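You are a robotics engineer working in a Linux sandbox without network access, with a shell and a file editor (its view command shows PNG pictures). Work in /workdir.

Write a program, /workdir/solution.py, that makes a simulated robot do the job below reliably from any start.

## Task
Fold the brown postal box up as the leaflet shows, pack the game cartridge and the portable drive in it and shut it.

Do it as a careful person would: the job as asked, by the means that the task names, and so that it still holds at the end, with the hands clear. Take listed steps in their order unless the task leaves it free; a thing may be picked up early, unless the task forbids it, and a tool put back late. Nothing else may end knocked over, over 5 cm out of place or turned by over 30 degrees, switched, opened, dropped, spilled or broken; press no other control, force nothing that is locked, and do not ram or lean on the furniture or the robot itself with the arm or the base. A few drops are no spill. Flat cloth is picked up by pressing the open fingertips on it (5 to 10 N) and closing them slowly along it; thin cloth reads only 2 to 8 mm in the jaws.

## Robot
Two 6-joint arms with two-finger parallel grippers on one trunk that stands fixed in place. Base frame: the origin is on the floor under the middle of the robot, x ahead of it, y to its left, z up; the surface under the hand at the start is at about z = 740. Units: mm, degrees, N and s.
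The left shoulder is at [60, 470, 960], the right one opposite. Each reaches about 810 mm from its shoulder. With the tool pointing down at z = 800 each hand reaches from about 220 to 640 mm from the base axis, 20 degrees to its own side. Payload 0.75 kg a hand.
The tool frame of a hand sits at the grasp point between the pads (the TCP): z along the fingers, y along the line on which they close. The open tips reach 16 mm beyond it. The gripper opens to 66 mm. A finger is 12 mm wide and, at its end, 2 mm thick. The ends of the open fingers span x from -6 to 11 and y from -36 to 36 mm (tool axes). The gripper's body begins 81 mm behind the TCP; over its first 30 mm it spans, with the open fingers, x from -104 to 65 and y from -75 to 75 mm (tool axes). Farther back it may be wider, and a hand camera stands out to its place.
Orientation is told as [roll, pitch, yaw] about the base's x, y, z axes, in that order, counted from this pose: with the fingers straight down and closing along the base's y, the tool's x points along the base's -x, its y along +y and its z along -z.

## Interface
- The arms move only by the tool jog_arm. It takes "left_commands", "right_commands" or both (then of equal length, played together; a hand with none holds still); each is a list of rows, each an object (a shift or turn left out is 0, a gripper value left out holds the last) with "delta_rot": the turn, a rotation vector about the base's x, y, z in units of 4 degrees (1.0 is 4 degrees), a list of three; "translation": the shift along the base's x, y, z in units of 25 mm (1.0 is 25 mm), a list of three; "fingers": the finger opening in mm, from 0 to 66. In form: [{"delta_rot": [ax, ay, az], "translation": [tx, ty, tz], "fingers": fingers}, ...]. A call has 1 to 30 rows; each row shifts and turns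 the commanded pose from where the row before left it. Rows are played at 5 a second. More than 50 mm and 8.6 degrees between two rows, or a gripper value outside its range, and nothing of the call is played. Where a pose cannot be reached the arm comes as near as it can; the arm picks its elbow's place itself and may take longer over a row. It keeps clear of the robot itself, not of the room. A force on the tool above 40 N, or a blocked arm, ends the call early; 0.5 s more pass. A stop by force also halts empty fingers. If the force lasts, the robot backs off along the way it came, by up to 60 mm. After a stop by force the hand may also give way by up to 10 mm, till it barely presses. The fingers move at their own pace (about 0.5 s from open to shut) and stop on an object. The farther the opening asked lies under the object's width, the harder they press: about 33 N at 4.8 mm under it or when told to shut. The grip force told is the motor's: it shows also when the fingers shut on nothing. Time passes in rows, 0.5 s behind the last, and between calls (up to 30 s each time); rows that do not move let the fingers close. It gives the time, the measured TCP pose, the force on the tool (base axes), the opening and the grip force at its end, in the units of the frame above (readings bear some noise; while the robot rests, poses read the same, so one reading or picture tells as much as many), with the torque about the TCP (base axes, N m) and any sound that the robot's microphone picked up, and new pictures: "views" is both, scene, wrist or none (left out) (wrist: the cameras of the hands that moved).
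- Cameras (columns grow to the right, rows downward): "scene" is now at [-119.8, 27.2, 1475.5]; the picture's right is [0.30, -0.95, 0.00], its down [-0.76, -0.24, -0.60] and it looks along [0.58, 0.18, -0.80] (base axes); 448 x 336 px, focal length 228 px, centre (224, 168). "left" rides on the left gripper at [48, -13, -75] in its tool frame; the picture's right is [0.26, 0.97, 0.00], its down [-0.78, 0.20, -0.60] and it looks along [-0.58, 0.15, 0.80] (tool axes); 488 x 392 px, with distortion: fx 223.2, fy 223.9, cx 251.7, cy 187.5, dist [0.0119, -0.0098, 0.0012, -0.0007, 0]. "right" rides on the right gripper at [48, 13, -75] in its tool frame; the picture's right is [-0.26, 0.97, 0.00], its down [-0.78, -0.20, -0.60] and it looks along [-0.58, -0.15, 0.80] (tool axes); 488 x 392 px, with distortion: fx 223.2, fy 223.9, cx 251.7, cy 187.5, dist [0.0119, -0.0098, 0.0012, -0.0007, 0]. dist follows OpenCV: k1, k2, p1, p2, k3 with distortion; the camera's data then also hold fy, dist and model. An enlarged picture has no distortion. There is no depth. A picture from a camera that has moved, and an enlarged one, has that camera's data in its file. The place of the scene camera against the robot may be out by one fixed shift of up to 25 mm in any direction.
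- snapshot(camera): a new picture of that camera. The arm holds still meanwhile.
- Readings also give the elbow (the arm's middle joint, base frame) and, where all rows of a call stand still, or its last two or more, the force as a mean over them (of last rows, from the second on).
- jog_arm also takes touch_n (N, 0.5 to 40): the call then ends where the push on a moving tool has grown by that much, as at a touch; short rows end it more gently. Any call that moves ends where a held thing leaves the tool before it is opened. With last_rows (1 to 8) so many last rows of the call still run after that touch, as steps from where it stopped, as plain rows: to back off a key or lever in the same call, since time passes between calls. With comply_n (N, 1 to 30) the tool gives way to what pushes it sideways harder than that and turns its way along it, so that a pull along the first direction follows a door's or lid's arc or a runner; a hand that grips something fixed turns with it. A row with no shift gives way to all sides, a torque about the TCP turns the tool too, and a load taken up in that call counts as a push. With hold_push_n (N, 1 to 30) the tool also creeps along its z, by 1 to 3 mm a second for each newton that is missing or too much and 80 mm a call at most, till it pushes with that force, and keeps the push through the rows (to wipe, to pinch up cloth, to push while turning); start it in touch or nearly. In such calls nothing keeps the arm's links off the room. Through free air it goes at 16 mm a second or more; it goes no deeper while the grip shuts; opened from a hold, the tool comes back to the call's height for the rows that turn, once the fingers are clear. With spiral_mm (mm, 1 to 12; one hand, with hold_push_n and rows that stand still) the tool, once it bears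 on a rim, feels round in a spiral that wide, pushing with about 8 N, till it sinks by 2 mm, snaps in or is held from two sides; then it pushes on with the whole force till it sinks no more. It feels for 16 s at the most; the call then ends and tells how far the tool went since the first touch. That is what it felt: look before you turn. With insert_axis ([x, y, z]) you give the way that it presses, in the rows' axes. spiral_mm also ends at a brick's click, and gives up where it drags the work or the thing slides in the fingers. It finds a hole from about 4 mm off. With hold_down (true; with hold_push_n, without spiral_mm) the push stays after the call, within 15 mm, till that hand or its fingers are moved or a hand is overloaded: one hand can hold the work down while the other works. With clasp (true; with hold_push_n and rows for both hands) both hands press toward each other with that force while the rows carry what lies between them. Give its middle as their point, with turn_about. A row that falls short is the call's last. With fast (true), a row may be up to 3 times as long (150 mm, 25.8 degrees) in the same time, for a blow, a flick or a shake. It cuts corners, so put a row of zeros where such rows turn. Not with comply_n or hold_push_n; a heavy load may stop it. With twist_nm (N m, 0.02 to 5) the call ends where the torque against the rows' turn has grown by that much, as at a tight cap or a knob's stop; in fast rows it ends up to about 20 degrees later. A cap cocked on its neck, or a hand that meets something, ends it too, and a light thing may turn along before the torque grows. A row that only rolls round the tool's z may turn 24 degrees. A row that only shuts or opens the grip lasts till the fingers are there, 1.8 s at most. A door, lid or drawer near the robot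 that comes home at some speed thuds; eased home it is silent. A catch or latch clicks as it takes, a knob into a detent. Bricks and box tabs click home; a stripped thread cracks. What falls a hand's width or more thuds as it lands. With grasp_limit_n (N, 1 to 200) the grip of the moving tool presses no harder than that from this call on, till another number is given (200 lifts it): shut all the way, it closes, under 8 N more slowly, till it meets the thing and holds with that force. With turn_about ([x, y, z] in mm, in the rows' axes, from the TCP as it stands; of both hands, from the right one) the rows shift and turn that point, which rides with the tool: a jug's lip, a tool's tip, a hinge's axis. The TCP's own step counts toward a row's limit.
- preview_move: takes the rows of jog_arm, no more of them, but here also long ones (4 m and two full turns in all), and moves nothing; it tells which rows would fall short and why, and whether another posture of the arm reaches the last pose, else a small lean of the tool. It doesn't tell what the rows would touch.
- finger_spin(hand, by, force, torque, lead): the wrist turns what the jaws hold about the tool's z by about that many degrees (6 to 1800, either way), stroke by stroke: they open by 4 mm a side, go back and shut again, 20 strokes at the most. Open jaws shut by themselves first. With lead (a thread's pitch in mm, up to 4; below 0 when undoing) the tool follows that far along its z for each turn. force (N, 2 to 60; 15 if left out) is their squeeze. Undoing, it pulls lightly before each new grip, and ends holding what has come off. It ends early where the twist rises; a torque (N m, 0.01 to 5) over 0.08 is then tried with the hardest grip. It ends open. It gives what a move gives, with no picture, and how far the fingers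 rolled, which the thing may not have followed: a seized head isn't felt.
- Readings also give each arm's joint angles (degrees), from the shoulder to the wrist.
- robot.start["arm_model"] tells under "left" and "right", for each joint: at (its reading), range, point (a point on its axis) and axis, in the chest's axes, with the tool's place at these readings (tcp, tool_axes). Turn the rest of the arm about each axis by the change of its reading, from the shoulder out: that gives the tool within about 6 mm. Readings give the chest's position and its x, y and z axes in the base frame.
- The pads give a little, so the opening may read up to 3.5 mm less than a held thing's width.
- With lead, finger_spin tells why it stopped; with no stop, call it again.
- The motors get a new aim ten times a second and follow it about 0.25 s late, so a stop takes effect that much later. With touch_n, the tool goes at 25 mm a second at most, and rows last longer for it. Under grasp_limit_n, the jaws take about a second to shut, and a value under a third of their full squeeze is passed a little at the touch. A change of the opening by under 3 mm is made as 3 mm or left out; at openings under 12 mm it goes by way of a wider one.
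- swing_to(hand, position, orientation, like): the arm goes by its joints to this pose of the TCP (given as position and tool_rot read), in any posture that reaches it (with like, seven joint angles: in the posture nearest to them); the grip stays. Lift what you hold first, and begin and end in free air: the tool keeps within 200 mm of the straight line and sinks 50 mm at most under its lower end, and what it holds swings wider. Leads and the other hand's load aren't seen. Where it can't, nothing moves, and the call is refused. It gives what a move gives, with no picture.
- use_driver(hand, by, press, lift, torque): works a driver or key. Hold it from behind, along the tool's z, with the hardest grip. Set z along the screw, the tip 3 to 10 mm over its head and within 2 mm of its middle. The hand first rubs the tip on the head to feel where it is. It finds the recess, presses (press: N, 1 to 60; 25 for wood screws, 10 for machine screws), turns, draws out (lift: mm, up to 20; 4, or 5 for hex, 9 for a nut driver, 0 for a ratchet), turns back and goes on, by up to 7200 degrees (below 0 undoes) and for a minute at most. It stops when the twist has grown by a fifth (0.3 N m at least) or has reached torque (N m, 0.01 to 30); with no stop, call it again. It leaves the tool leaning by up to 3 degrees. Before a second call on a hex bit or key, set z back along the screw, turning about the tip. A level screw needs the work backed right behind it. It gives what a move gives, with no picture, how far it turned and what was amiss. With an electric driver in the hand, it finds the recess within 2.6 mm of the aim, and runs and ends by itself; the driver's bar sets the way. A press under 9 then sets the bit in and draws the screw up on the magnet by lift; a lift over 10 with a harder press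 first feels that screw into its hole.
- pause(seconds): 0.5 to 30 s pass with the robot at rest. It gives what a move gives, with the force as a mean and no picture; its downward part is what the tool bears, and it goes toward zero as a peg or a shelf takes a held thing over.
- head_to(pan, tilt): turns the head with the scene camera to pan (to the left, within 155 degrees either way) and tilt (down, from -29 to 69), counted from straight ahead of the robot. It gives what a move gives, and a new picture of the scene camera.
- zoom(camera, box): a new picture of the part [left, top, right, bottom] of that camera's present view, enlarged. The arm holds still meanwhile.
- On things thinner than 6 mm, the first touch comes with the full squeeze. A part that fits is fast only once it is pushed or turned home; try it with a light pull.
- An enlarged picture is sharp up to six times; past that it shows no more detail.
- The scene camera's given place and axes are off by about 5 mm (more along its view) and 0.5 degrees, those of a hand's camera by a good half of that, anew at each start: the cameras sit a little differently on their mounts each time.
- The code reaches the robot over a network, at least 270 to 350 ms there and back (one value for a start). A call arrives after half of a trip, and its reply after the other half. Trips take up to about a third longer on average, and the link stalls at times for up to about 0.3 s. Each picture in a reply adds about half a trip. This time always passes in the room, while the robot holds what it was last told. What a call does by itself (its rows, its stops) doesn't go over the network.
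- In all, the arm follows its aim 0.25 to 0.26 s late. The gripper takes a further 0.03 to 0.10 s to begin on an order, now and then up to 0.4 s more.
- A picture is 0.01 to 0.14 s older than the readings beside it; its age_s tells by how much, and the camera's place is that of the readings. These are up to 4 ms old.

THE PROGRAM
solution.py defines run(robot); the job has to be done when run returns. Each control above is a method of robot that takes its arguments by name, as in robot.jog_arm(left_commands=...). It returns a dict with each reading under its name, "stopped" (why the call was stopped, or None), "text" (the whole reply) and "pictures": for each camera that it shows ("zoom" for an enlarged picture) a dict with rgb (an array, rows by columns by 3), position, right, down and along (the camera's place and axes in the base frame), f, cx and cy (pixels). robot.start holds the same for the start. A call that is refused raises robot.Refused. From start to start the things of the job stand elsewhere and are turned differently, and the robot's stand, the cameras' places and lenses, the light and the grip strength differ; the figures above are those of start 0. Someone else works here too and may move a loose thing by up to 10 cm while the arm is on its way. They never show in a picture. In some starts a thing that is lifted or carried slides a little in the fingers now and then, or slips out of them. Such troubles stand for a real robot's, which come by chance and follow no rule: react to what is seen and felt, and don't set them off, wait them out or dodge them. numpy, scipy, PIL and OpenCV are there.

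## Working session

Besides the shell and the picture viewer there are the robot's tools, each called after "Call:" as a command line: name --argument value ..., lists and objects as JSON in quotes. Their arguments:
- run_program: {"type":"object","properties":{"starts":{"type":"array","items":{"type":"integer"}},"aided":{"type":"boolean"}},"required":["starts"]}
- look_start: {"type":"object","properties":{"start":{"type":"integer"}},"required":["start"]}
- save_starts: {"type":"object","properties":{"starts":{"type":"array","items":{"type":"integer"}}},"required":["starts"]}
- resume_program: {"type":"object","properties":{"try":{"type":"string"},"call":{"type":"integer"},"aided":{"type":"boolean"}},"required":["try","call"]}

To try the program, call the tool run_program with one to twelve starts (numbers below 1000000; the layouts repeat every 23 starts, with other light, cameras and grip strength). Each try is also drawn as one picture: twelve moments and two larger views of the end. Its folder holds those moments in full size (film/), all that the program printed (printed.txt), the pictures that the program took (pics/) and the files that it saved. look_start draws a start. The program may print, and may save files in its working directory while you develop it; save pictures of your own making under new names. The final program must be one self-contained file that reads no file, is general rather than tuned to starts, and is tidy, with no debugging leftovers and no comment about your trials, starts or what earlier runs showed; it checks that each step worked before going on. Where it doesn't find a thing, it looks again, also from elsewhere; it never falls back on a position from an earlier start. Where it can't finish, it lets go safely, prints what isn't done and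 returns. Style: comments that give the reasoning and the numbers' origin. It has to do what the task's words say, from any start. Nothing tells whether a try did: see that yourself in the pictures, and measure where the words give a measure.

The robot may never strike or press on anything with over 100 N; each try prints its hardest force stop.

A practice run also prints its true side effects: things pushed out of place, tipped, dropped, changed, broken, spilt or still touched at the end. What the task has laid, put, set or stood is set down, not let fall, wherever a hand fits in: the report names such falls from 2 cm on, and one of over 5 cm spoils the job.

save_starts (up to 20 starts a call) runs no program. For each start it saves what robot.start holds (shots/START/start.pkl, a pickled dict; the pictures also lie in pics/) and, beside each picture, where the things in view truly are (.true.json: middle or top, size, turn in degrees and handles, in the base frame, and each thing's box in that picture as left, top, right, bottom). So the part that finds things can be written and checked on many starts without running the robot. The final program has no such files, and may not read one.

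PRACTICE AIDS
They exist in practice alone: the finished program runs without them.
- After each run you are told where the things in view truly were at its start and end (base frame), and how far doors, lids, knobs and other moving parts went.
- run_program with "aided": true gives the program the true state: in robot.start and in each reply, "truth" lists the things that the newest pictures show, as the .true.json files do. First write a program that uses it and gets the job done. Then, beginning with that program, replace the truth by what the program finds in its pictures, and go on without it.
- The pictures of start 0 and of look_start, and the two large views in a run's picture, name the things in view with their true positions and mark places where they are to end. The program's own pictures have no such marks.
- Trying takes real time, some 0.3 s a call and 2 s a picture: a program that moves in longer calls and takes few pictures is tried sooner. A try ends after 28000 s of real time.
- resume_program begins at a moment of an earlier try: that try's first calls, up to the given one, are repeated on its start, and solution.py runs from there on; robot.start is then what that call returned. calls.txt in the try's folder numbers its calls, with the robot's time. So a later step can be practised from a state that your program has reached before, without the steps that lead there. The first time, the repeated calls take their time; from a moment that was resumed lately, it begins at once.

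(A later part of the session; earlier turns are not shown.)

```bash
cd /workdir; for s in 0 9; do echo == $s; head -30 runs/049_start$s/log.txt | cut -c1-220; done; for s in 2 4 8 16; do echo == $s; grep -E "RES|HALT|CHECK|drag|SOUND|roll|squeeze|folded|eared|spot|flip" runs/049_start$s/log.txt | cut -c1-230; done
```

```text
== 0
[3] cal left 396 0.97 [ 0.1  0.3  0.2  2.3  1.8 -1.4  5.  -5.3  0.8] [ 0. -0.  0.  0.  0.  0.]
[5] cal left 307 0.93 [-0.1  0.6  0.2  2.4  1.4 -1.7  5.  -3.5  3.2] [ 0.5  0.2  0.3  0.1 -0.2 -0.1]
[7] cal left 260 0.99 [-0.6  0.5 -0.2  2.3  2.1 -2.1  6.4 -0.2  0.5] [ 0.5  0.1  0.2 -0.   0.7 -0. ]
[9] cal left 257 0.88 [-0.8 -0.4  0.5  2.3  2.2 -2.4 10.2 -0.4 -2.1] [-0.5  0.1  0.6 -0.  -0.1  0.1]
[9] CHECKPOINT cal 9
[9] side- flip 1 tilt 0 ease 3.45 last 45
[14] see above 204 1.00 [407.7 292.1] -28.9 | T (408,292,741,-29,t0) 
[18] RES halted stopped in row 4 (left hand): the force on the tool passed its limit at 41 N (the readings are from after the stop); the commanded pose is now the measured one
[21] see halted 217 0.99 [408. 292.] -28.9 | T (408,292,741,-29,t0) 
[21] side- flip 1 tilt 0 ease 2.96 last 45
[23] see above 207 1.00 [407.5 292.5] -29.0 | T (408,292,741,-29,t0) 
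[27] RES halted stopped in row 4 (left hand): the force on the tool passed its limit at 40 N (the readings are from after the stop); the commanded pose is now the measured one
[30] see halted 210 1.00 [407.9 292. ] -28.9 | T (408,292,741,-29,t0) 
[30] side- flip 1 tilt 0 ease 2.79 last 45
[32] see above 207 1.00 [407.5 292.6] -29.0 | T (408,292,741,-29,t0) 
[36] RES halted stopped in row 4 (left hand): the force on the tool passed its limit at 41 N (the readings are from after the stop); the commanded pose is now the measured one
[39] see halted 209 1.00 [407.7 291.8] -28.9 | T (408,292,741,-29,t0) 
[39] side- flip 1 tilt 0 ease 2.72 last 45
[41] see above 206 1.00 [407.9 292.5] -29.0 | T (408,292,741,-29,t0) 
[45] RES halted stopped in row 4 (left hand): the force on the tool passed its limit at 46 N (the readings are from after the stop); the commanded pose is now the measured one
[48] see halted 209 0.99 [408.  291.8] -29.0 | T (408,292,741,-29,t0) 
[48] side- flip 1 tilt 0 ease 2.72 last 45
[50] see above 206 1.00 [407.8 292.6] -29.2 | T (408,292,741,-29,t0) 
[54] RES halted stopped in row 4 (left hand): the force on the tool passed its limit at 42 N (the readings are from after the stop); the commanded pose is now the measured one
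[57] see halted 211 1.00 [408.2 292. ] -29.0 | T (408,292,742,-29,t0) 
[57] side- flip 1 tilt 0 ease 2.74 last 45
[59] see above 205 1.00 [408.2 292.1] -29.1 | T (408,292,742,-29,t0) 
[63] RES halted stopped in row 3 (left hand): the force on the tool passed its limit at 45 N (the readings are from after the stop); the commanded pose is now the measured one
[66] see halted 210 1.00 [407.8 292.1] -29.1 | T (408,292,742,-29,t0) 
[66] side- flip 1 tilt 0 ease 2.60 last 45
== 9
[3] cal left 393 0.95 [-0.   0.1  0.1  0.7  0.5  0.3  2.2  0.3 -0.5] [ 0.  0. -0.  0.  0. -0.]
[5] cal left 311 0.88 [ 0.1  0.5  0.2  0.9 -0.1  0.5  1.  -0.9  2.8] [ 0.  -0.2  0.5  0.1 -0.2 -0.1]
[7] cal left 269 0.99 [ 0.2  0.5  0.1  0.7  0.1  0.6  1.  -0.6  2.4] [ 0.3  0.1  0.1 -0.2  0.2  0.1]
[9] cal left 253 0.87 [ 0.3 -0.1  0.7  0.7  0.1  0.6  3.7 -1.9  1.5] [0.5 0.4 0.3 0.1 0.  0.2]
[9] CHECKPOINT cal 9
[9] side- flip -1 tilt 22 ease 12.36 last 45
[15] see above 169 0.98 [365.6 326.9] -30.2 | T (366,327,741,-30,t0) 
[19] RES halted stopped in row 4 (left hand): the force on the tool passed its limit at 49 N (the readings are from after the stop); the commanded pose is now the measured one
[22] see halted 261 0.93 [366.6 327.1] -30.0 | T (366,327,741,-30,t0) 
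[22] side- flip -1 tilt 22 ease 12.36 last 45
[24] see above 170 0.98 [365.7 326.8] -30.0 | T (366,327,741,-30,t0) 
[28] RES halted stopped in row 3 (left hand): the force on the tool passed its limit at 48 N (the readings are from after the stop); the commanded pose is now the measured one
[31] see halted 254 0.93 [366.5 327.3] -30.0 | T (366,327,741,-30,t0) 
[31] side- flip -1 tilt 22 ease 12.36 last 45
[33] see above 169 0.97 [365.7 327.1] -30.1 | T (366,327,741,-30,t0) 
[37] RES halted stopped in row 3 (left hand): the force on the tool passed its limit at 49 N (the readings are from after the stop); the commanded pose is now the measured one
[40] see halted 254 0.92 [366.9 327.3] -30.0 | T (367,327,742,-30,t0) 
[40] side- flip -1 tilt 22 ease 12.36 last 45
[42] see above 171 0.98 [365.8 326.7] -30.1 | T (367,327,742,-30,t0) 
[46] RES halted stopped in row 4 (left hand): the force on the tool passed its limit at 48 N (the readings are from after the stop); the commanded pose is now the measured one
[49] see halted 252 0.91 [367.2 327.2] -30.0 | T (367,327,742,-30,t0) 
[49] side- flip -1 tilt 22 ease 12.36 last 45
[51] see above 169 0.97 [366.2 327.2] -30.1 | T (367,327,742,-30,t0) 
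[55] RES halted stopped in row 3 (left hand): the force on the tool passed its limit at 46 N (the readings are from after the stop); the commanded pose is now the measured one
[58] see halted 254 0.91 [367.3 327. ] -30.0 | T (367,327,742,-30,t0) 
[58] side- flip -1 tilt 22 ease 12.36 last 45
[60] see above 170 0.98 [366.4 326.6] -30.1 | T (367,327,742,-30,t0) 
[64] RES halted stopped in row 3 (left hand): the force on the tool passed its limit at 51 N (the readings are from after the stop); the commanded pose is now the measured one
[67] see halted 260 0.92 [367.3 327.2] -29.9 | T (367,327,742,-30,t0) 
[67] side- flip -1 tilt 22 ease 12.36 last 45
== 2
[9] CHECKPOINT cal 9
[9] side- flip 1 tilt 0 ease 16.94 last 45
[25] RES side- S 10 tilt 0 HELD 45 58.3/7.4 57.4/8.9 55.7/9.8 52.8/8.2 rest 27.2
[25] side- over flip 1 tilt 0 ease 17.35
[33] see folded 169 0.90 [464.9 333.3] 28.5 | T (466,334,742,29,t0) side-=51.2 
[33] side- over flip 1 tilt 0 ease 16.96
[43] see folded 129 0.85 [469.2 336. ] 28.4 | T (470,337,741,28,t0) side-=81.6 
[43] drag side- 1 1 15
[52] see dragged 179 0.89 [367.5 336.7] -68.0 | T (369,336,742,-68,t0) side-=81.7 
[52] side+ flip -1 tilt 0 ease 6.03 last 28
[66] RES side+ S 10 tilt 0 HELD 12 48.7/8.2 48.1/9.5 rest 0.2
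[66] side+ flip -1 tilt 0 ease 7.13 last 28
[77] RES side+ S 10 tilt 0 LOST 28 49.9/7.7 49.3/9.2 0.0/14.1 rest 1.9
[77] side+ flip -1 tilt 0 ease 7.75 last 28
[88] RES side+ S 10 tilt 0 LOST 28 52.8/7.1 51.9/8.9 12.2/0.0 rest 3.3
[88] side+ flip -1 tilt 0 ease 9.78 last 45
[101] RES side+ S 10 tilt 0 HELD 45 49.6/8.3 49.0/8.7 44.1/8.3 44.1/8.5 rest 23.9
[101] side+ over flip -1 tilt 0 ease 9.61
[109] see folded 228 0.91 [346.8 431.2] -74.7 | T (347,432,741,-75,t0) side+=43.4 side-=80.5 
[109] side+ over flip -1 tilt 0 ease 9.62
[119] see folded 148 1.00 [345.9 434.7] -75.1 | T (347,435,741,-75,t0) side+=82.0 side-=80.4 
[119] drag side+ 1 1 15
[130] see dragged 156 0.60 [405.8 303.2] -43.3 | T (405,303,742,-43,t0) side+=82.1 side-=80.4 
[130] CHECKPOINT sides 130
[130] front ear- flip 1 2.99
[143] see eared 196 0.92 [403.  319.4] -34.9 | T (403,319,741,-35,t0) front ear-=83.8 side-=81.9 side+=81.9 
[143] back ear- flip -1 9.80
[155] see eared 311 0.91 [381.2 313.1] -46.0 | T (382,312,742,-46,t0) back ear-=81.0 side-=81.8 front ear-=83.6 side+=81.8 
[155] back ear+ flip -1 28.46
[167] see eared 182 0.77 [379.9 289.3] -33.2 | T (379,289,742,-33,t0) back ear+=80.2 side+=80.9 back ear-=80.9 side-=81.8 front ear-=83.4 
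[167] front ear+ flip 1 29.82
[179] see eared 158 0.73 [402.2 293.4] -45.1 | T (402,294,742,-45,t0) front ear+=80.3 side+=80.6 back ear+=80.2 front ear-=83.4 side-=81.8 back ear-=80.9 
[179] CHECKPOINT ears 179
[179] top flip -1 tilt -12 ease 13.37 last 45
[190] RES top S 10 tilt -12 LOST 2 43.5/6.5 rest -0.0
[190] top flip -1 tilt 0 ease 16.23 last 45
[203] RES top S 10 tilt 0 HELD 45 55.7/7.2 54.8/9.1 53.4/8.5 50.8/7.8 rest 19.1
[203] top over flip -1 tilt 0 ease 18.74
[211] see folded 200 0.60 [428.4 324.4] -47.0 | T (429,325,742,-47,t0) inner=37.1 front ear+=80.1 front ear-=83.0 side+=80.5 side-=81.7 back ear+=80.2 back ear-=80.9 
[211] top over flip -1 tilt 0 ease 18.67
[223] see folded 241 0.75 [432.7 327.3] -47.2 | T (430,326,742,-47,t0) inner=87.3 front ear+=80.1 front ear-=82.9 side+=80.5 side-=81.7 back ear+=80.2 back ear-=80.9 
[223] top over flip -1 tilt 0 ease 18.82
[233] see folded 172 0.62 [429.8 328.6] -47.1 | T (430,328,742,-47,t0) inner=88.1 front ear+=81.2 top=4.6 front ear-=82.9 side+=80.5 side-=81.7 back ear+=80.1 back ear-=80.8 
[233] top over flip -1 tilt 0 ease 18.57
[243] see folded 271 0.77 [431.5 329.3] -47.5 | T (431,329,742,-48,t0) inner=92.4 top=12.3 front ear+=81.4 front ear-=82.9 side+=80.1 side-=81.6 back ear+=80.1 back ear-=80.8 
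[243] CHECKPOINT vee 243
[243] front flip -1 tilt 0 ease 18.77 last 45
[256] RES front S 10 tilt 0 HELD 45 58.9/6.3 58.0/9.0 56.3/9.6 55.1/6.6 rest 23.4
[256] front over flip -1 tilt 0 ease 18.75
[264] see folded 149 0.59 [442.2 347.3] -47.2 | T (442,347,741,-47,t0) inner=89.1 top=12.0 front=41.7 front ear+=81.4 front ear-=83.7 side+=79.4 side-=80.5 back ear+=80.1 back ear-=80.8 
[264] front over flip -1 tilt 0 ease 18.77
[272] see folded 145 0.59 [441.9 347. ] -47.1 | T (442,347,742,-47,t0) inner=75.9 top=12.4 front=55.1 front ear+=81.4 front ear-=83.7 side+=76.9 side-=76.6 back ear+=80.0 back ear-=80.8 
[272] CHECKPOINT front 272
[274] see roll 172 0.56 [442.1 348.4] -47.2 | T (442,347,742,-47,t0) inner=75.9 top=12.4 front=55.1 front ear+=81.4 front ear-=83.7 side+=76.9 side-=76.6 back ear+=80.0 back ear-=80.8 
[274] spot [ 3.  69.5]
[276]    roll A -22.5,51.8 B 33.2,51.7 ln -0.1 F 2,9 g 55.7 0.0 (442,346,741,-47,t0) top=13.1 inner=98.8 front=73.1 front ear-=104.9 side-=85.8 
[277]    roll A -24.1,42.4 B 31.3,42.1 ln -0.3 F 4,14 g 55.4 0.2 (443,345,741,-47,t0) top=13.5 inner=110.1 front=76.1 front ear-=94.2 side-=91.5 
[278]    roll A -25.6,35.8 B 14.7,35.6 ln -0.3 F 2,10 g 40.3 1.0 (442,344,741,-47,t0) inner=116.2 top=12.7 front=83.3 front ear-=94.6 side-=92.0 
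[279]    roll A -19.2,25.3 B 8.8,25.2 ln -0.2 F 1,4 g 28.1 0.8 (439,341,741,-47,t0) inner=127.2 top=15.8 front=89.3 front ear-=89.5 side-=87.4 
[280]    roll A -13.2,21.3 B 6.5,21.4 ln 0.2 F 2,15 g 19.7 11.8 (439,342,741,-47,t0) inner=130.2 front=90.5 top=26.3 front ear-=89.9 side-=87.9 
[281]    squeeze A -7.3,17.5 B 6.0,17.5 ln 0.1 F 3,13 g 13.3 14.6 (440,342,741,-47,t0) inner=125.9 front=90.6 top=43.7 front ear-=89.9 side-=88.3 
[283] see rolled 175 0.42 [432.9 339.7] -47.0 | T (432,339,802,-47,t3) inner=123.0 front=88.8 top=24.0 front ear+=89.5 front ear-=89.5 side+=88.0 side-=88.0 back ear+=80.0 back ear-=80.7 
[283] CHECKPOINT rolled 283
== 4
[9] CHECKPOINT cal 9
[9] side- flip 1 tilt 0 ease 21.58 last 45
[23] RES side- S 10 tilt 0 LOST 28 58.3/4.5 56.6/8.9 26.8/0.2 rest 2.7
[23] side- flip 1 tilt 0 ease 21.29 last 45
[36] RES side- S 10 tilt 0 HELD 45 56.2/6.0 55.3/9.2 53.8/7.7 51.4/8.5 rest 27.3
[36] side- over flip 1 tilt 0 ease 21.16
[44] see folded 189 0.99 [436.1 242.6] -87.0 | T (436,242,741,-87,t0) side-=40.3 
[44] side- over flip 1 tilt 0 ease 21.18
[54] see folded 137 0.95 [437.2 235. ] -86.2 | T (437,235,741,-86,t0) side-=79.2 
[54] drag side- 1 1 15
[62] see dragged 165 0.85 [370.9 339.8] -67.4 | T (371,340,742,-67,t0) side-=79.3 
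[62] side+ flip -1 tilt 0 ease 6.05 last 28
[76] RES side+ S 10 tilt 0 LOST 28 50.2/9.3 49.7/8.1 0.0/12.4 rest 5.2
[76] side+ flip -1 tilt -12 ease 19.39 last 45
[89] RES side+ S 10 tilt -12 HELD 45 52.7/7.7 49.0/6.9 45.4/8.1 44.9/6.9 rest 25.8
[89] side+ over flip -1 tilt 0 ease 10.55
[99] see folded 232 0.95 [358.8 409.9] -74.8 | T (358,412,741,-75,t0) side+=44.5 side-=78.3 
[99] side+ over flip -1 tilt 0 ease 10.77
[109] see folded 151 1.00 [356.2 418.4] -74.1 | T (357,419,741,-74,t0) side+=79.4 side-=78.1 
[109] drag side+ 1 1 15
[120] see dragged 146 0.65 [408.6 303.6] -43.3 | T (407,304,742,-43,t0) side+=79.5 side-=78.1 
[120] CHECKPOINT sides 120
[120] front ear- flip 1 -0.58
[120] HALT out of reach
== 8
[9] CHECKPOINT cal 9
[9] side- flip 1 tilt 0 ease 5.59 last 45
[25] RES side- S 10 tilt 0 HELD 45 59.6/7.0 58.6/7.8 56.6/7.9 53.3/6.2 rest 29.2
[25] side- over flip 1 tilt 12 ease 19.39
[35] see folded 208 0.91 [360.8 315. ] -61.5 | T (361,314,741,-61,t0) side-=57.0 
[35] side- over flip 1 tilt 12 ease 19.39
[45] see folded 195 0.89 [361.6 314. ] -61.9 | T (361,313,742,-62,t0) side-=81.4 
[45] side+ flip -1 tilt -12 ease 18.03 last 45
[59] RES side+ S 10 tilt -12 LOST 28 54.1/7.1 53.3/7.8 33.1/0.0 rest 6.7
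[59] side+ flip -1 tilt -12 ease 19.39 last 45
[72] RES side+ S 10 tilt -12 HELD 45 59.2/7.3 58.1/8.5 53.4/6.3 48.8/5.8 rest 30.7
[72] side+ over flip -1 tilt -12 ease 19.39
[80] see folded 258 0.95 [347.8 355.8] -66.9 | T (348,357,742,-67,t0) side+=51.5 side-=80.7 
[80] side+ over flip -1 tilt -12 ease 19.39
[90] see folded 173 1.00 [346.6 359.4] -66.1 | T (347,360,742,-66,t0) side+=81.7 side-=80.6 
[90] drag side- 1 1 15
[101] see dragged 165 0.86 [400.2 309. ] -43.6 | T (401,308,742,-43,t0) side-=81.4 side+=81.4 
[101] CHECKPOINT sides 101
[101] front ear- flip 1 5.12
[114] see eared 156 0.99 [399.8 326.1] -34.1 | T (400,326,742,-34,t0) front ear-=82.9 side-=80.9 side+=81.4 
[114] back ear- flip -1 9.06
[126] see eared 269 0.92 [390.5 322.8] -39.0 | T (390,322,741,-39,t0) back ear-=85.7 side-=81.0 front ear-=82.7 side+=81.4 
[126] back ear+ flip -1 27.22
[138] see eared 133 0.93 [389.4 304.9] -29.6 | T (389,305,742,-30,t0) back ear+=82.6 side+=81.0 back ear-=85.4 side-=81.0 front ear-=82.5 
[138] front ear+ flip 1 28.42
[150] see eared 144 0.73 [404.2 308.4] -38.0 | T (404,309,742,-38,t0) front ear+=83.8 side+=80.5 back ear+=82.6 front ear-=82.5 side-=80.9 back ear-=85.3 
[150] CHECKPOINT ears 150
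[150] top flip -1 tilt 0 ease 17.67 last 45
[165] RES top S 10 tilt 0 HELD 45 57.2/6.6 55.6/5.9 51.2/8.4 49.6/7.0 rest 16.7
[165] top over flip -1 tilt 0 ease 22.30
[173] see folded 175 0.65 [421.2 323. ] -41.7 | T (423,325,742,-42,t0) inner=33.3 top=5.3 front ear+=83.4 front ear-=82.3 side+=80.5 side-=80.9 back ear+=82.6 back ear-=85.1 
[173] top over flip -1 tilt 0 ease 22.04
[185] see folded 226 0.73 [423.8 326.6] -42.0 | T (423,326,742,-42,t0) inner=85.1 top=5.9 front ear+=83.4 front ear-=82.3 side+=80.5 side-=80.9 back ear+=82.5 back ear-=85.1 
[185] top over flip -1 tilt 0 ease 21.67
[195] see folded 259 0.71 [426.2 327.6] -43.0 | T (425,327,742,-43,t0) inner=92.4 top=12.2 front ear+=83.3 front ear-=82.2 side+=80.5 side-=80.9 back ear+=82.5 back ear-=85.0 
[195] CHECKPOINT vee 195
[195] front flip -1 tilt 0 ease 21.46 last 45
[208] RES front S 10 tilt 0 HELD 45 61.1/6.6 60.2/8.8 58.9/8.4 57.0/7.4 rest 24.6
[208] front over flip -1 tilt 0 ease 21.08
[216] see folded 146 0.63 [440.5 341.5] -45.2 | T (441,341,741,-45,t0) inner=89.7 top=11.7 front=44.6 front ear+=83.7 front ear-=82.8 side+=79.8 side-=79.8 back ear+=82.4 back ear-=84.9 
[216] front over flip -1 tilt 0 ease 20.99
[224] see folded 148 0.62 [441.3 342.8] -45.1 | T (442,342,742,-45,t0) inner=75.9 top=12.3 front=53.7 front ear+=83.7 front ear-=82.8 side+=79.2 side-=79.0 back ear+=82.4 back ear-=84.9 
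[224] CHECKPOINT front 224
[226] see roll 167 0.67 [442.7 343.8] -45.3 | T (442,342,742,-45,t0) inner=75.9 top=12.3 front=53.7 front ear+=83.7 front ear-=82.8 side+=79.2 side-=79.0 back ear+=82.4 back ear-=84.9 
[226] spot [ 4.7 69.4]
[228]    roll A -20.9,51.4 B 35.1,51.3 ln -0.1 F 2,6 g 56.0 0.1 (443,343,741,-45,t0) top=13.2 inner=102.2 front=68.1 front ear-=100.1 side-=87.2 
[229]    roll A -22.3,46.3 B 30.3,46.0 ln -0.3 F 4,20 g 52.6 0.0 (444,343,741,-45,t0) top=13.4 inner=108.0 front=70.6 front ear-=99.0 side-=91.9 
[230]    roll A -23.4,45.7 B 16.0,45.3 ln -0.5 F 8,29 g 39.4 0.0 (446,340,741,-46,t0) inner=108.4 top=13.2 front=71.4 front ear-=99.3 side-=92.1 
[231] HALT stopped in row 4 (left hand): the force on the tool passed its limit at 40 N (the readings are from after the stop); the commanded pose is now the measured one
== 16
[9] CHECKPOINT cal 9
[9] side- flip 1 tilt 0 ease 8.60 last 45
[25] RES side- S 10 tilt 0 HELD 45 60.1/6.5 59.0/8.1 56.9/9.1 53.8/7.9 rest 28.8
[25] side- over flip 1 tilt 12 ease 19.39
[35] see folded 196 0.98 [316.5 243.9] -83.7 | T (317,243,741,-84,t0) side-=54.4 
[35] side- over flip 1 tilt 12 ease 19.39
[45] see folded 148 0.94 [317.7 242.2] -83.9 | T (318,242,741,-84,t0) side-=83.3 
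[45] drag side- 1 1 15
[53] see dragged 163 0.88 [371.1 339. ] -68.0 | T (371,339,742,-68,t0) side-=83.4 
[53] side+ flip -1 tilt 0 ease 7.35 last 28
[67] RES side+ S 10 tilt 0 LOST 28 55.0/5.8 54.2/7.7 21.0/0.0 rest 3.9
[67] side+ flip -1 tilt 0 ease 8.79 last 28
[79] RES side+ S 10 tilt 0 HELD 28 56.7/5.8 55.4/8.0 44.5/7.7 rest 11.5
[79] side+ flip -1 tilt 0 ease 11.53 last 45
[92] RES side+ S 10 tilt 0 HELD 45 53.5/7.3 50.4/6.4 44.3/8.0 44.1/7.4 rest 29.9
[92] side+ over flip -1 tilt 0 ease 11.97
[102] see folded 143 1.00 [353.9 417. ] -75.2 | T (354,418,741,-75,t0) side+=78.7 side-=82.2 
[102] drag side- 1 1 15
[113] see dragged 163 0.83 [401.9 305. ] -43.1 | T (402,305,742,-43,t0) side-=83.4 side+=78.4 
[113] CHECKPOINT sides 113
[113] front ear- flip 1 8.43
[126] see eared 174 0.99 [400.3 334.8] -26.8 | T (400,335,742,-27,t0) front ear-=76.3 side-=82.8 side+=78.3 
[126] back ear- flip -1 10.88
[138] see eared 227 0.99 [377.  325.6] -40.2 | T (377,326,742,-40,t0) back ear-=79.1 side-=82.8 front ear-=76.3 side+=78.3 
[138] back ear+ flip -1 26.94
[150] see eared 142 0.84 [376.9 306.7] -30.7 | T (377,306,742,-31,t0) back ear+=82.4 side+=77.5 back ear-=79.0 side-=82.8 front ear-=76.3 
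[150] front ear+ flip 1 27.86
[162] see eared 147 0.80 [393.3 308.8] -39.4 | T (393,310,742,-39,t0) front ear+=83.5 side+=77.0 back ear+=82.4 front ear-=76.2 side-=82.8 back ear-=79.0 
[162] CHECKPOINT ears 162
[162] top flip -1 tilt -12 ease 17.19 last 45
[175] RES top S 10 tilt -12 HELD 12 52.7/4.9 50.8/8.5 rest 1.1
[175] top flip -1 tilt 0 ease 20.26 last 45
[188] RES top S 10 tilt 0 HELD 45 58.0/6.2 52.3/7.9 51.4/7.4 49.6/6.5 rest 17.7
[188] top over flip -1 tilt 0 ease 20.04
[196] see folded 179 0.69 [438.9 350.4] -46.0 | T (440,352,742,-46,t0) inner=35.3 front ear+=82.7 front ear-=76.2 side+=77.0 side-=82.8 back ear+=82.1 back ear-=79.0 
[196] top over flip -1 tilt 0 ease 19.86
[206] see folded 189 0.63 [437.8 350.9] -46.7 | T (439,352,742,-47,t0) inner=47.0 front ear+=82.7 front ear-=76.2 side+=77.0 side-=82.8 back ear+=82.1 back ear-=79.0 
[206] top over flip -1 tilt 0 ease 19.60
[216] see folded 177 0.34 [439.4 352.6] -47.0 | T (439,352,742,-47,t0) inner=89.3 front ear+=82.7 front ear-=79.0 side+=77.0 side-=82.8 back ear+=82.1 back ear-=79.0 
[216] CHECKPOINT vee 216
[216] front flip -1 tilt 0 ease 20.16 last 45
[229] RES front S 10 tilt 0 HELD 45 54.0/7.1 53.3/8.2 53.1/8.5 52.9/7.7 rest 21.2
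[229] front over flip 1 tilt 0 ease 12.40
[239] RES halted stopped in row 10 (left hand): the held thing left the tool; the commanded pose is now the measured one
[242] front over flip 1 tilt 0 ease 16.27
[254] see folded 138 0.61 [468. 374.] -50.9 | T (467,374,742,-51,t0) inner=78.6 front=55.3 front ear-=79.0 front ear+=83.4 side-=75.1 side+=74.9 back ear-=78.8 back ear+=81.8 
[254] CHECKPOINT front 254
[259] see roll 156 0.71 [467.7 375. ] -51.0 | T (467,374,742,-51,t0) inner=78.6 front=55.3 front ear+=83.4 front ear-=79.0 side+=74.9 side-=75.1 back ear+=81.8 back ear-=78.8 
[259] spot [ 7.5 72.6]
[261]    roll A -27.2,55.3 B 29.2,54.4 ln -0.9 F 1,11 g 56.5 1.6 (468,374,741,-51,t0) top=2.0 inner=100.2 front=78.9 front ear-=109.3 side-=80.1 
[262]    roll A -33.7,46.0 B 20.3,45.0 ln -1.0 F 2,13 g 54.0 0.9 (467,372,741,-51,t0) top=2.8 inner=105.0 front=89.3 front ear-=89.5 side-=85.8 
[263]    roll A -30.1,45.3 B 9.4,44.5 ln -1.1 F 8,26 g 39.5 0.0 (465,368,741,-51,t0) inner=105.5 top=2.9 front=89.3 front ear-=89.5 side-=85.6 
[264] HALT stopped in row 4 (left hand): the force on the tool passed its limit at 40 N (the readings are from after the stop); the commanded pose is now the measured one
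```

```bash
cd /workdir; for s in 2 4 8 16; do echo == $s; grep -E "close|lift|RES|flip" runs/049_start$s/log.txt | grep -v -E "over|ear" | cut -c1-150 | sed 's/    / /'; done | head -150
```

```text
== 2
[9] side- flip 1 tilt 0 ease 16.94 last 45
[18] close A -14.6,5.0 B 49.5,-0.3 ln -4.7 F 17,21 g 64.4 7.7 
[19] lift A -19.6,2.7 B 38.7,3.9 ln 1.2 F 1,13 g 58.3 7.4 
[20] lift A -20.1,2.6 B 36.2,13.5 ln 10.9 F 9,18 g 57.4 8.9 
[21] lift A -21.8,2.8 B 28.2,27.1 ln 26.0 F 13,24 g 55.7 9.8 
[22] lift A -22.6,3.1 B 16.9,38.2 ln 41.6 F 16,30 g 52.8 8.2 
[25] RES side- S 10 tilt 0 HELD 45 58.3/7.4 57.4/8.9 55.7/9.8 52.8/8.2 rest 27.2
[52] side+ flip -1 tilt 0 ease 6.03 last 28
[61] close A -15.5,4.7 B 42.9,-0.2 ln -4.8 F 11,10 g 58.6 4.7 
[62] lift A -18.1,2.4 B 30.6,3.2 ln 0.8 F 3,12 g 48.7 8.2 
[63] lift A -20.9,2.5 B 26.3,12.0 ln 11.3 F 9,8 g 48.1 9.5 
[66] RES side+ S 10 tilt 0 HELD 12 48.7/8.2 48.1/9.5 rest 0.2
[66] side+ flip -1 tilt 0 ease 7.13 last 28
[72] close A -11.7,4.6 B 46.3,-0.3 ln -4.7 F 10,14 g 58.3 5.5 
[73] lift A -15.3,2.5 B 34.6,3.4 ln 1.0 F 2,13 g 49.9 7.7 
[74] lift A -17.4,2.7 B 30.9,12.3 ln 11.2 F 9,8 g 49.3 9.2 
[75] lift A -4.6,6.9 B -4.6,6.9 ln 25.9 F 1,3 g 0.0 14.1 
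[77] RES side+ S 10 tilt 0 LOST 28 49.9/7.7 49.3/9.2 0.0/14.1 rest 1.9
[77] side+ flip -1 tilt 0 ease 7.75 last 28
[83] close A -14.0,4.1 B 45.8,-0.3 ln -4.2 F 12,12 g 60.0 5.3 
[84] lift A -17.8,2.9 B 35.0,3.7 ln 0.9 F 3,14 g 52.8 7.1 
[85] lift A -20.0,2.7 B 30.9,12.8 ln 11.1 F 8,8 g 51.9 8.9 
[86] lift A -13.8,4.6 B -2.8,9.9 ln 25.5 F 1,1 g 12.2 0.0 
[88] RES side+ S 10 tilt 0 LOST 28 52.8/7.1 51.9/8.9 12.2/0.0 rest 3.3
[88] side+ flip -1 tilt 0 ease 9.78 last 45
[94] close A -14.1,4.6 B 42.7,-0.1 ln -4.7 F 15,12 g 57.1 5.4 
[95] lift A -18.9,2.8 B 30.7,3.6 ln 0.9 F 1,13 g 49.6 8.3 
[96] lift A -19.8,3.1 B 28.2,12.9 ln 11.4 F 8,8 g 49.0 8.7 
[97] lift A -20.0,3.7 B 19.3,23.4 ln 26.5 F 6,16 g 44.1 8.3 
[98] lift A -21.4,4.3 B 10.8,34.3 ln 42.8 F 10,22 g 44.1 8.5 
[101] RES side+ S 10 tilt 0 HELD 45 49.6/8.3 49.0/8.7 44.1/8.3 44.1/8.5 rest 23.9
[179] top flip -1 tilt -12 ease 13.37 last 45
[187] close A -16.1,6.2 B 42.8,0.1 ln -5.9 F 14,19 g 59.4 7.1 
[188] lift A -23.6,2.8 B 19.9,3.7 ln 1.2 F -5,9 g 43.5 6.5 
[190] RES top S 10 tilt -12 LOST 2 43.5/6.5 rest -0.0
[190] top flip -1 tilt 0 ease 16.23 last 45
[196] close A -8.5,5.1 B 53.2,-0.2 ln -4.9 F 17,18 g 62.1 7.7 
[197] lift A -15.7,2.1 B 40.0,3.1 ln 1.1 F -2,11 g 55.7 7.2 
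[198] lift A -16.9,2.2 B 37.0,12.4 ln 10.7 F 6,17 g 54.8 9.1 
[199] lift A -16.2,2.6 B 32.1,25.3 ln 25.2 F 10,21 g 53.4 8.5 
[200] lift A -16.9,2.9 B 21.2,36.5 ln 41.3 F 12,29 g 50.8 7.8 
[203] RES top S 10 tilt 0 HELD 45 55.7/7.2 54.8/9.1 53.4/8.5 50.8/7.8 rest 19.1
[243] front flip -1 tilt 0 ease 18.77 last 45
[249] close A -13.3,3.8 B 50.8,-0.7 ln -4.0 F 15,16 g 64.4 6.9 
[250] lift A -20.5,2.1 B 38.4,3.1 ln 1.0 F 0,14 g 58.9 6.3 
[251] lift A -20.9,2.0 B 36.0,13.2 ln 11.1 F 9,17 g 58.0 9.0 
[252] lift A -21.6,2.5 B 29.2,26.7 ln 25.5 F 13,22 g 56.3 9.6 
[253] lift A -22.0,2.4 B 19.4,38.7 ln 41.2 F 17,30 g 55.1 6.6 
[256] RES front S 10 tilt 0 HELD 45 58.9/6.3 58.0/9.0 56.3/9.6 55.1/6.6 rest 23.4
== 4
[9] side- flip 1 tilt 0 ease 21.58 last 45
[18] close A -12.8,5.4 B 50.1,0.1 ln -4.9 F 18,22 g 63.2 8.7 
[19] lift A -22.7,2.6 B 35.6,4.0 ln 1.4 F 0,11 g 58.3 4.5 
[20] lift A -22.8,2.6 B 32.7,13.6 ln 11.2 F 8,18 g 56.6 8.9 
[21] lift A -23.2,3.2 B 1.2,14.3 ln 24.4 F 6,12 g 26.8 0.2 
[23] RES side- S 10 tilt 0 LOST 28 58.3/4.5 56.6/8.9 26.8/0.2 rest 2.7
[23] side- flip 1 tilt 0 ease 21.29 last 45
[29] close A -11.2,5.8 B 50.9,0.3 ln -5.0 F 17,23 g 62.4 7.4 
[30] lift A -18.4,2.8 B 37.8,3.8 ln 1.0 F 1,15 g 56.2 6.0 
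[31] lift A -19.7,3.0 B 34.6,13.3 ln 10.7 F 9,20 g 55.3 9.2 
[32] lift A -21.5,3.4 B 27.1,26.3 ln 25.1 F 14,25 g 53.8 7.7 
[33] lift A -22.7,4.2 B 16.1,37.8 ln 40.9 F 15,31 g 51.4 8.5 
[36] RES side- S 10 tilt 0 HELD 45 56.2/6.0 55.3/9.2 53.8/7.7 51.4/8.5 rest 27.3
[62] side+ flip -1 tilt 0 ease 6.05 last 28
[71] close A -16.1,4.7 B 42.4,-0.0 ln -4.6 F 14,8 g 58.7 4.7 
[72] lift A -19.5,3.1 B 30.6,4.2 ln 1.3 F 4,15 g 50.2 9.3 
[73] lift A -22.3,3.2 B 26.4,13.0 ln 11.4 F 10,10 g 49.7 8.1 
[74] lift A -13.3,4.7 B -13.3,4.7 ln 25.4 F -1,2 g 0.0 12.4 
[76] RES side+ S 10 tilt 0 LOST 28 50.2/9.3 49.7/8.1 0.0/12.4 rest 5.2
[76] side+ flip -1 tilt -12 ease 19.39 last 45
[82] close A -19.7,6.8 B 39.5,1.3 ln -5.3 F 16,12 g 59.7 5.9 
[83] lift A -27.3,3.5 B 25.3,4.2 ln 0.7 F 2,14 g 52.7 7.7 
[84] lift A -30.7,4.3 B 17.3,13.6 ln 11.0 F 9,8 g 49.0 6.9 
[85] lift A -33.6,4.4 B 6.9,24.5 ln 26.4 F 9,12 g 45.4 8.1 
[86] lift A -34.8,4.5 B -2.2,35.2 ln 43.1 F 8,25 g 44.9 6.9 
[89] RES side+ S 10 tilt -12 HELD 45 52.7/7.7 49.0/6.9 45.4/8.1 44.9/6.9 rest 25.8
== 8
[9] side- flip 1 tilt 0 ease 5.59 last 45
[18] close A -14.0,4.2 B 50.1,0.0 ln -3.7 F 17,32 g 64.2 8.1 
[19] lift A -17.8,2.9 B 41.8,4.0 ln 1.1 F 2,12 g 59.6 7.0 
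[20] lift A -18.0,2.7 B 39.4,14.4 ln 11.5 F 11,19 g 58.6 7.8 
[21] lift A -19.5,3.3 B 31.1,28.7 ln 26.7 F 14,25 g 56.6 7.9 
[22] lift A -19.9,3.8 B 18.9,40.3 ln 43.3 F 15,32 g 53.3 6.2 
[25] RES side- S 10 tilt 0 HELD 45 59.6/7.0 58.6/7.8 56.6/7.9 53.3/6.2 rest 29.2
[45] side+ flip -1 tilt -12 ease 18.03 last 45
[54] close A -14.7,5.7 B 42.7,0.7 ln -4.9 F 13,12 g 57.8 4.9 
[55] lift A -20.9,3.1 B 33.2,3.7 ln 0.6 F 4,16 g 54.1 7.1 
[56] lift A -24.7,3.5 B 27.5,14.0 ln 11.4 F 6,8 g 53.3 7.8 
[57] lift A -24.0,3.8 B 5.6,18.4 ln 26.1 F 5,6 g 33.1 0.0 
[59] RES side+ S 10 tilt -12 LOST 28 54.1/7.1 53.3/7.8 33.1/0.0 rest 6.7
[59] side+ flip -1 tilt -12 ease 19.39 last 45
[65] close A -15.5,5.5 B 45.8,0.6 ln -4.6 F 16,13 g 61.6 5.9 
[66] lift A -23.3,3.2 B 35.9,4.4 ln 1.1 F 4,15 g 59.2 7.3 
[67] lift A -26.8,3.8 B 30.0,15.4 ln 11.5 F 10,9 g 58.1 8.5 
[68] lift A -28.5,3.9 B 19.1,28.0 ln 26.8 F 11,11 g 53.4 6.3 
[69] lift A -29.2,3.9 B 6.2,37.4 ln 43.2 F 9,20 g 48.8 5.8 
[72] RES side+ S 10 tilt -12 HELD 45 59.2/7.3 58.1/8.5 53.4/6.3 48.8/5.8 rest 30.7
[150] top flip -1 tilt 0 ease 17.67 last 45
[158] close A -8.2,5.0 B 52.2,-0.4 ln -5.0 F 16,16 g 60.7 8.1 
[159] lift A -18.6,2.4 B 38.6,3.9 ln 1.5 F -3,9 g 57.2 6.6 
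[160] lift A -21.1,2.6 B 33.4,13.3 ln 11.0 F 4,6 g 55.6 5.9 
[161] lift A -22.7,2.6 B 23.5,24.5 ln 25.3 F 8,21 g 51.2 8.4 
[162] lift A -24.0,2.6 B 13.1,35.4 ln 41.4 F 8,28 g 49.6 7.0 
[165] RES top S 10 tilt 0 HELD 45 57.2/6.6 55.6/5.9 51.2/8.4 49.6/7.0 rest 16.7
[195] front flip -1 tilt 0 ease 21.46 last 45
[201] close A -11.5,3.4 B 51.7,-0.6 ln -3.6 F 15,17 g 63.4 7.7 
[202] lift A -21.5,2.6 B 39.6,4.1 ln 1.4 F -2,13 g 61.1 6.6 
[203] lift A -23.1,2.7 B 36.0,14.3 ln 11.1 F 7,15 g 60.2 8.8 
[204] lift A -26.0,2.7 B 27.0,28.2 ln 25.7 F 10,21 g 58.9 8.4 
[205] lift A -27.4,3.1 B 15.5,40.6 ln 41.0 F 13,29 g 57.0 7.4 
[208] RES front S 10 tilt 0 HELD 45 61.1/6.6 60.2/8.8 58.9/8.4 57.0/7.4 rest 24.6
== 16
[9] side- flip 1 tilt 0 ease 8.60 last 45
[18] close A -15.7,5.1 B 49.6,0.1 ln -4.4 F 17,27 g 65.5 8.2 
[19] lift A -18.2,2.7 B 41.9,4.0 ln 1.3 F 0,8 g 60.1 6.5 
[20] lift A -18.2,2.8 B 39.7,14.3 ln 11.3 F 7,18 g 59.0 8.1 
[21] lift A -19.3,3.2 B 31.7,28.4 ln 26.3 F 12,24 g 56.9 9.1 
[22] lift A -19.8,3.7 B 19.8,40.1 ln 42.7 F 14,32 g 53.8 7.9 
[25] RES side- S 10 tilt 0 HELD 45 60.1/6.5 59.0/8.1 56.9/9.1 53.8/7.9 rest 28.8
[53] side+ flip -1 tilt 0 ease 7.35 last 28
[62] close A -16.3,5.1 B 43.7,0.4 ln -4.5 F 16,11 g 60.3 4.8 
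[63] lift A -20.7,3.3 B 34.3,4.4 ln 1.2 F 3,14 g 55.0 5.8 
[64] lift A -23.0,3.4 B 30.1,14.2 ln 11.6 F 6,10 g 54.2 7.7 
[65] lift A -20.0,4.6 B -1.1,13.9 ln 26.0 F 2,5 g 21.0 0.0 
[67] RES side+ S 10 tilt 0 LOST 28 55.0/5.8 54.2/7.7 21.0/0.0 rest 3.9
[67] side+ flip -1 tilt 0 ease 8.79 last 28
[73] close A -16.0,5.1 B 44.7,0.4 ln -4.4 F 14,13 g 60.9 5.0 
[74] lift A -22.7,3.1 B 34.0,4.0 ln 0.9 F 3,13 g 56.7 5.8 
[75] lift A -25.1,3.6 B 29.2,14.7 ln 11.5 F 9,11 g 55.4 8.0 
[76] lift A -25.4,5.0 B 14.3,25.1 ln 26.9 F 5,9 g 44.5 7.7 
[79] RES side+ S 10 tilt 0 HELD 28 56.7/5.8 55.4/8.0 44.5/7.7 rest 11.5
[79] side+ flip -1 tilt 0 ease 11.53 last 45
[85] close A -12.5,4.7 B 47.1,0.3 ln -4.2 F 10,13 g 59.8 4.9 
[86] lift A -18.7,3.2 B 34.8,4.3 ln 1.2 F 2,11 g 53.5 7.3 
[87] lift A -20.3,3.6 B 29.1,13.7 ln 11.6 F 7,7 g 50.4 6.4 
[88] lift A -21.2,4.5 B 18.3,24.4 ln 26.7 F 5,14 g 44.3 8.0 
[89] lift A -22.3,5.0 B 9.9,35.1 ln 43.1 F 8,23 g 44.1 7.4 
[92] RES side+ S 10 tilt 0 HELD 45 53.5/7.3 50.4/6.4 44.3/8.0 44.1/7.4 rest 29.9
[162] top flip -1 tilt -12 ease 17.19 last 45
[170] close A -19.2,7.0 B 39.8,0.3 ln -6.4 F 14,19 g 59.6 5.6 
[171] lift A -30.1,2.4 B 22.6,3.3 ln 0.9 F -2,10 g 52.7 4.9 
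[172] lift A -35.0,2.8 B 14.9,12.1 ln 10.5 F 5,12 g 50.8 8.5 
[175] RES top S 10 tilt -12 HELD 12 52.7/4.9 50.8/8.5 rest 1.1
[175] top flip -1 tilt 0 ease 20.26 last 45
[181] close A -14.6,5.0 B 47.3,-0.7 ln -5.2 F 15,16 g 62.2 5.7 
[182] lift A -24.4,2.0 B 33.6,3.7 ln 1.7 F -2,7 g 58.0 6.2 
[183] lift A -24.4,2.5 B 26.9,12.6 ln 11.1 F 6,13 g 52.3 7.9 
[184] lift A -28.0,2.9 B 18.3,25.1 ln 25.6 F 10,22 g 51.4 7.4 
[185] lift A -29.6,3.7 B 7.4,36.6 ln 41.6 F 13,30 g 49.6 6.5 
```

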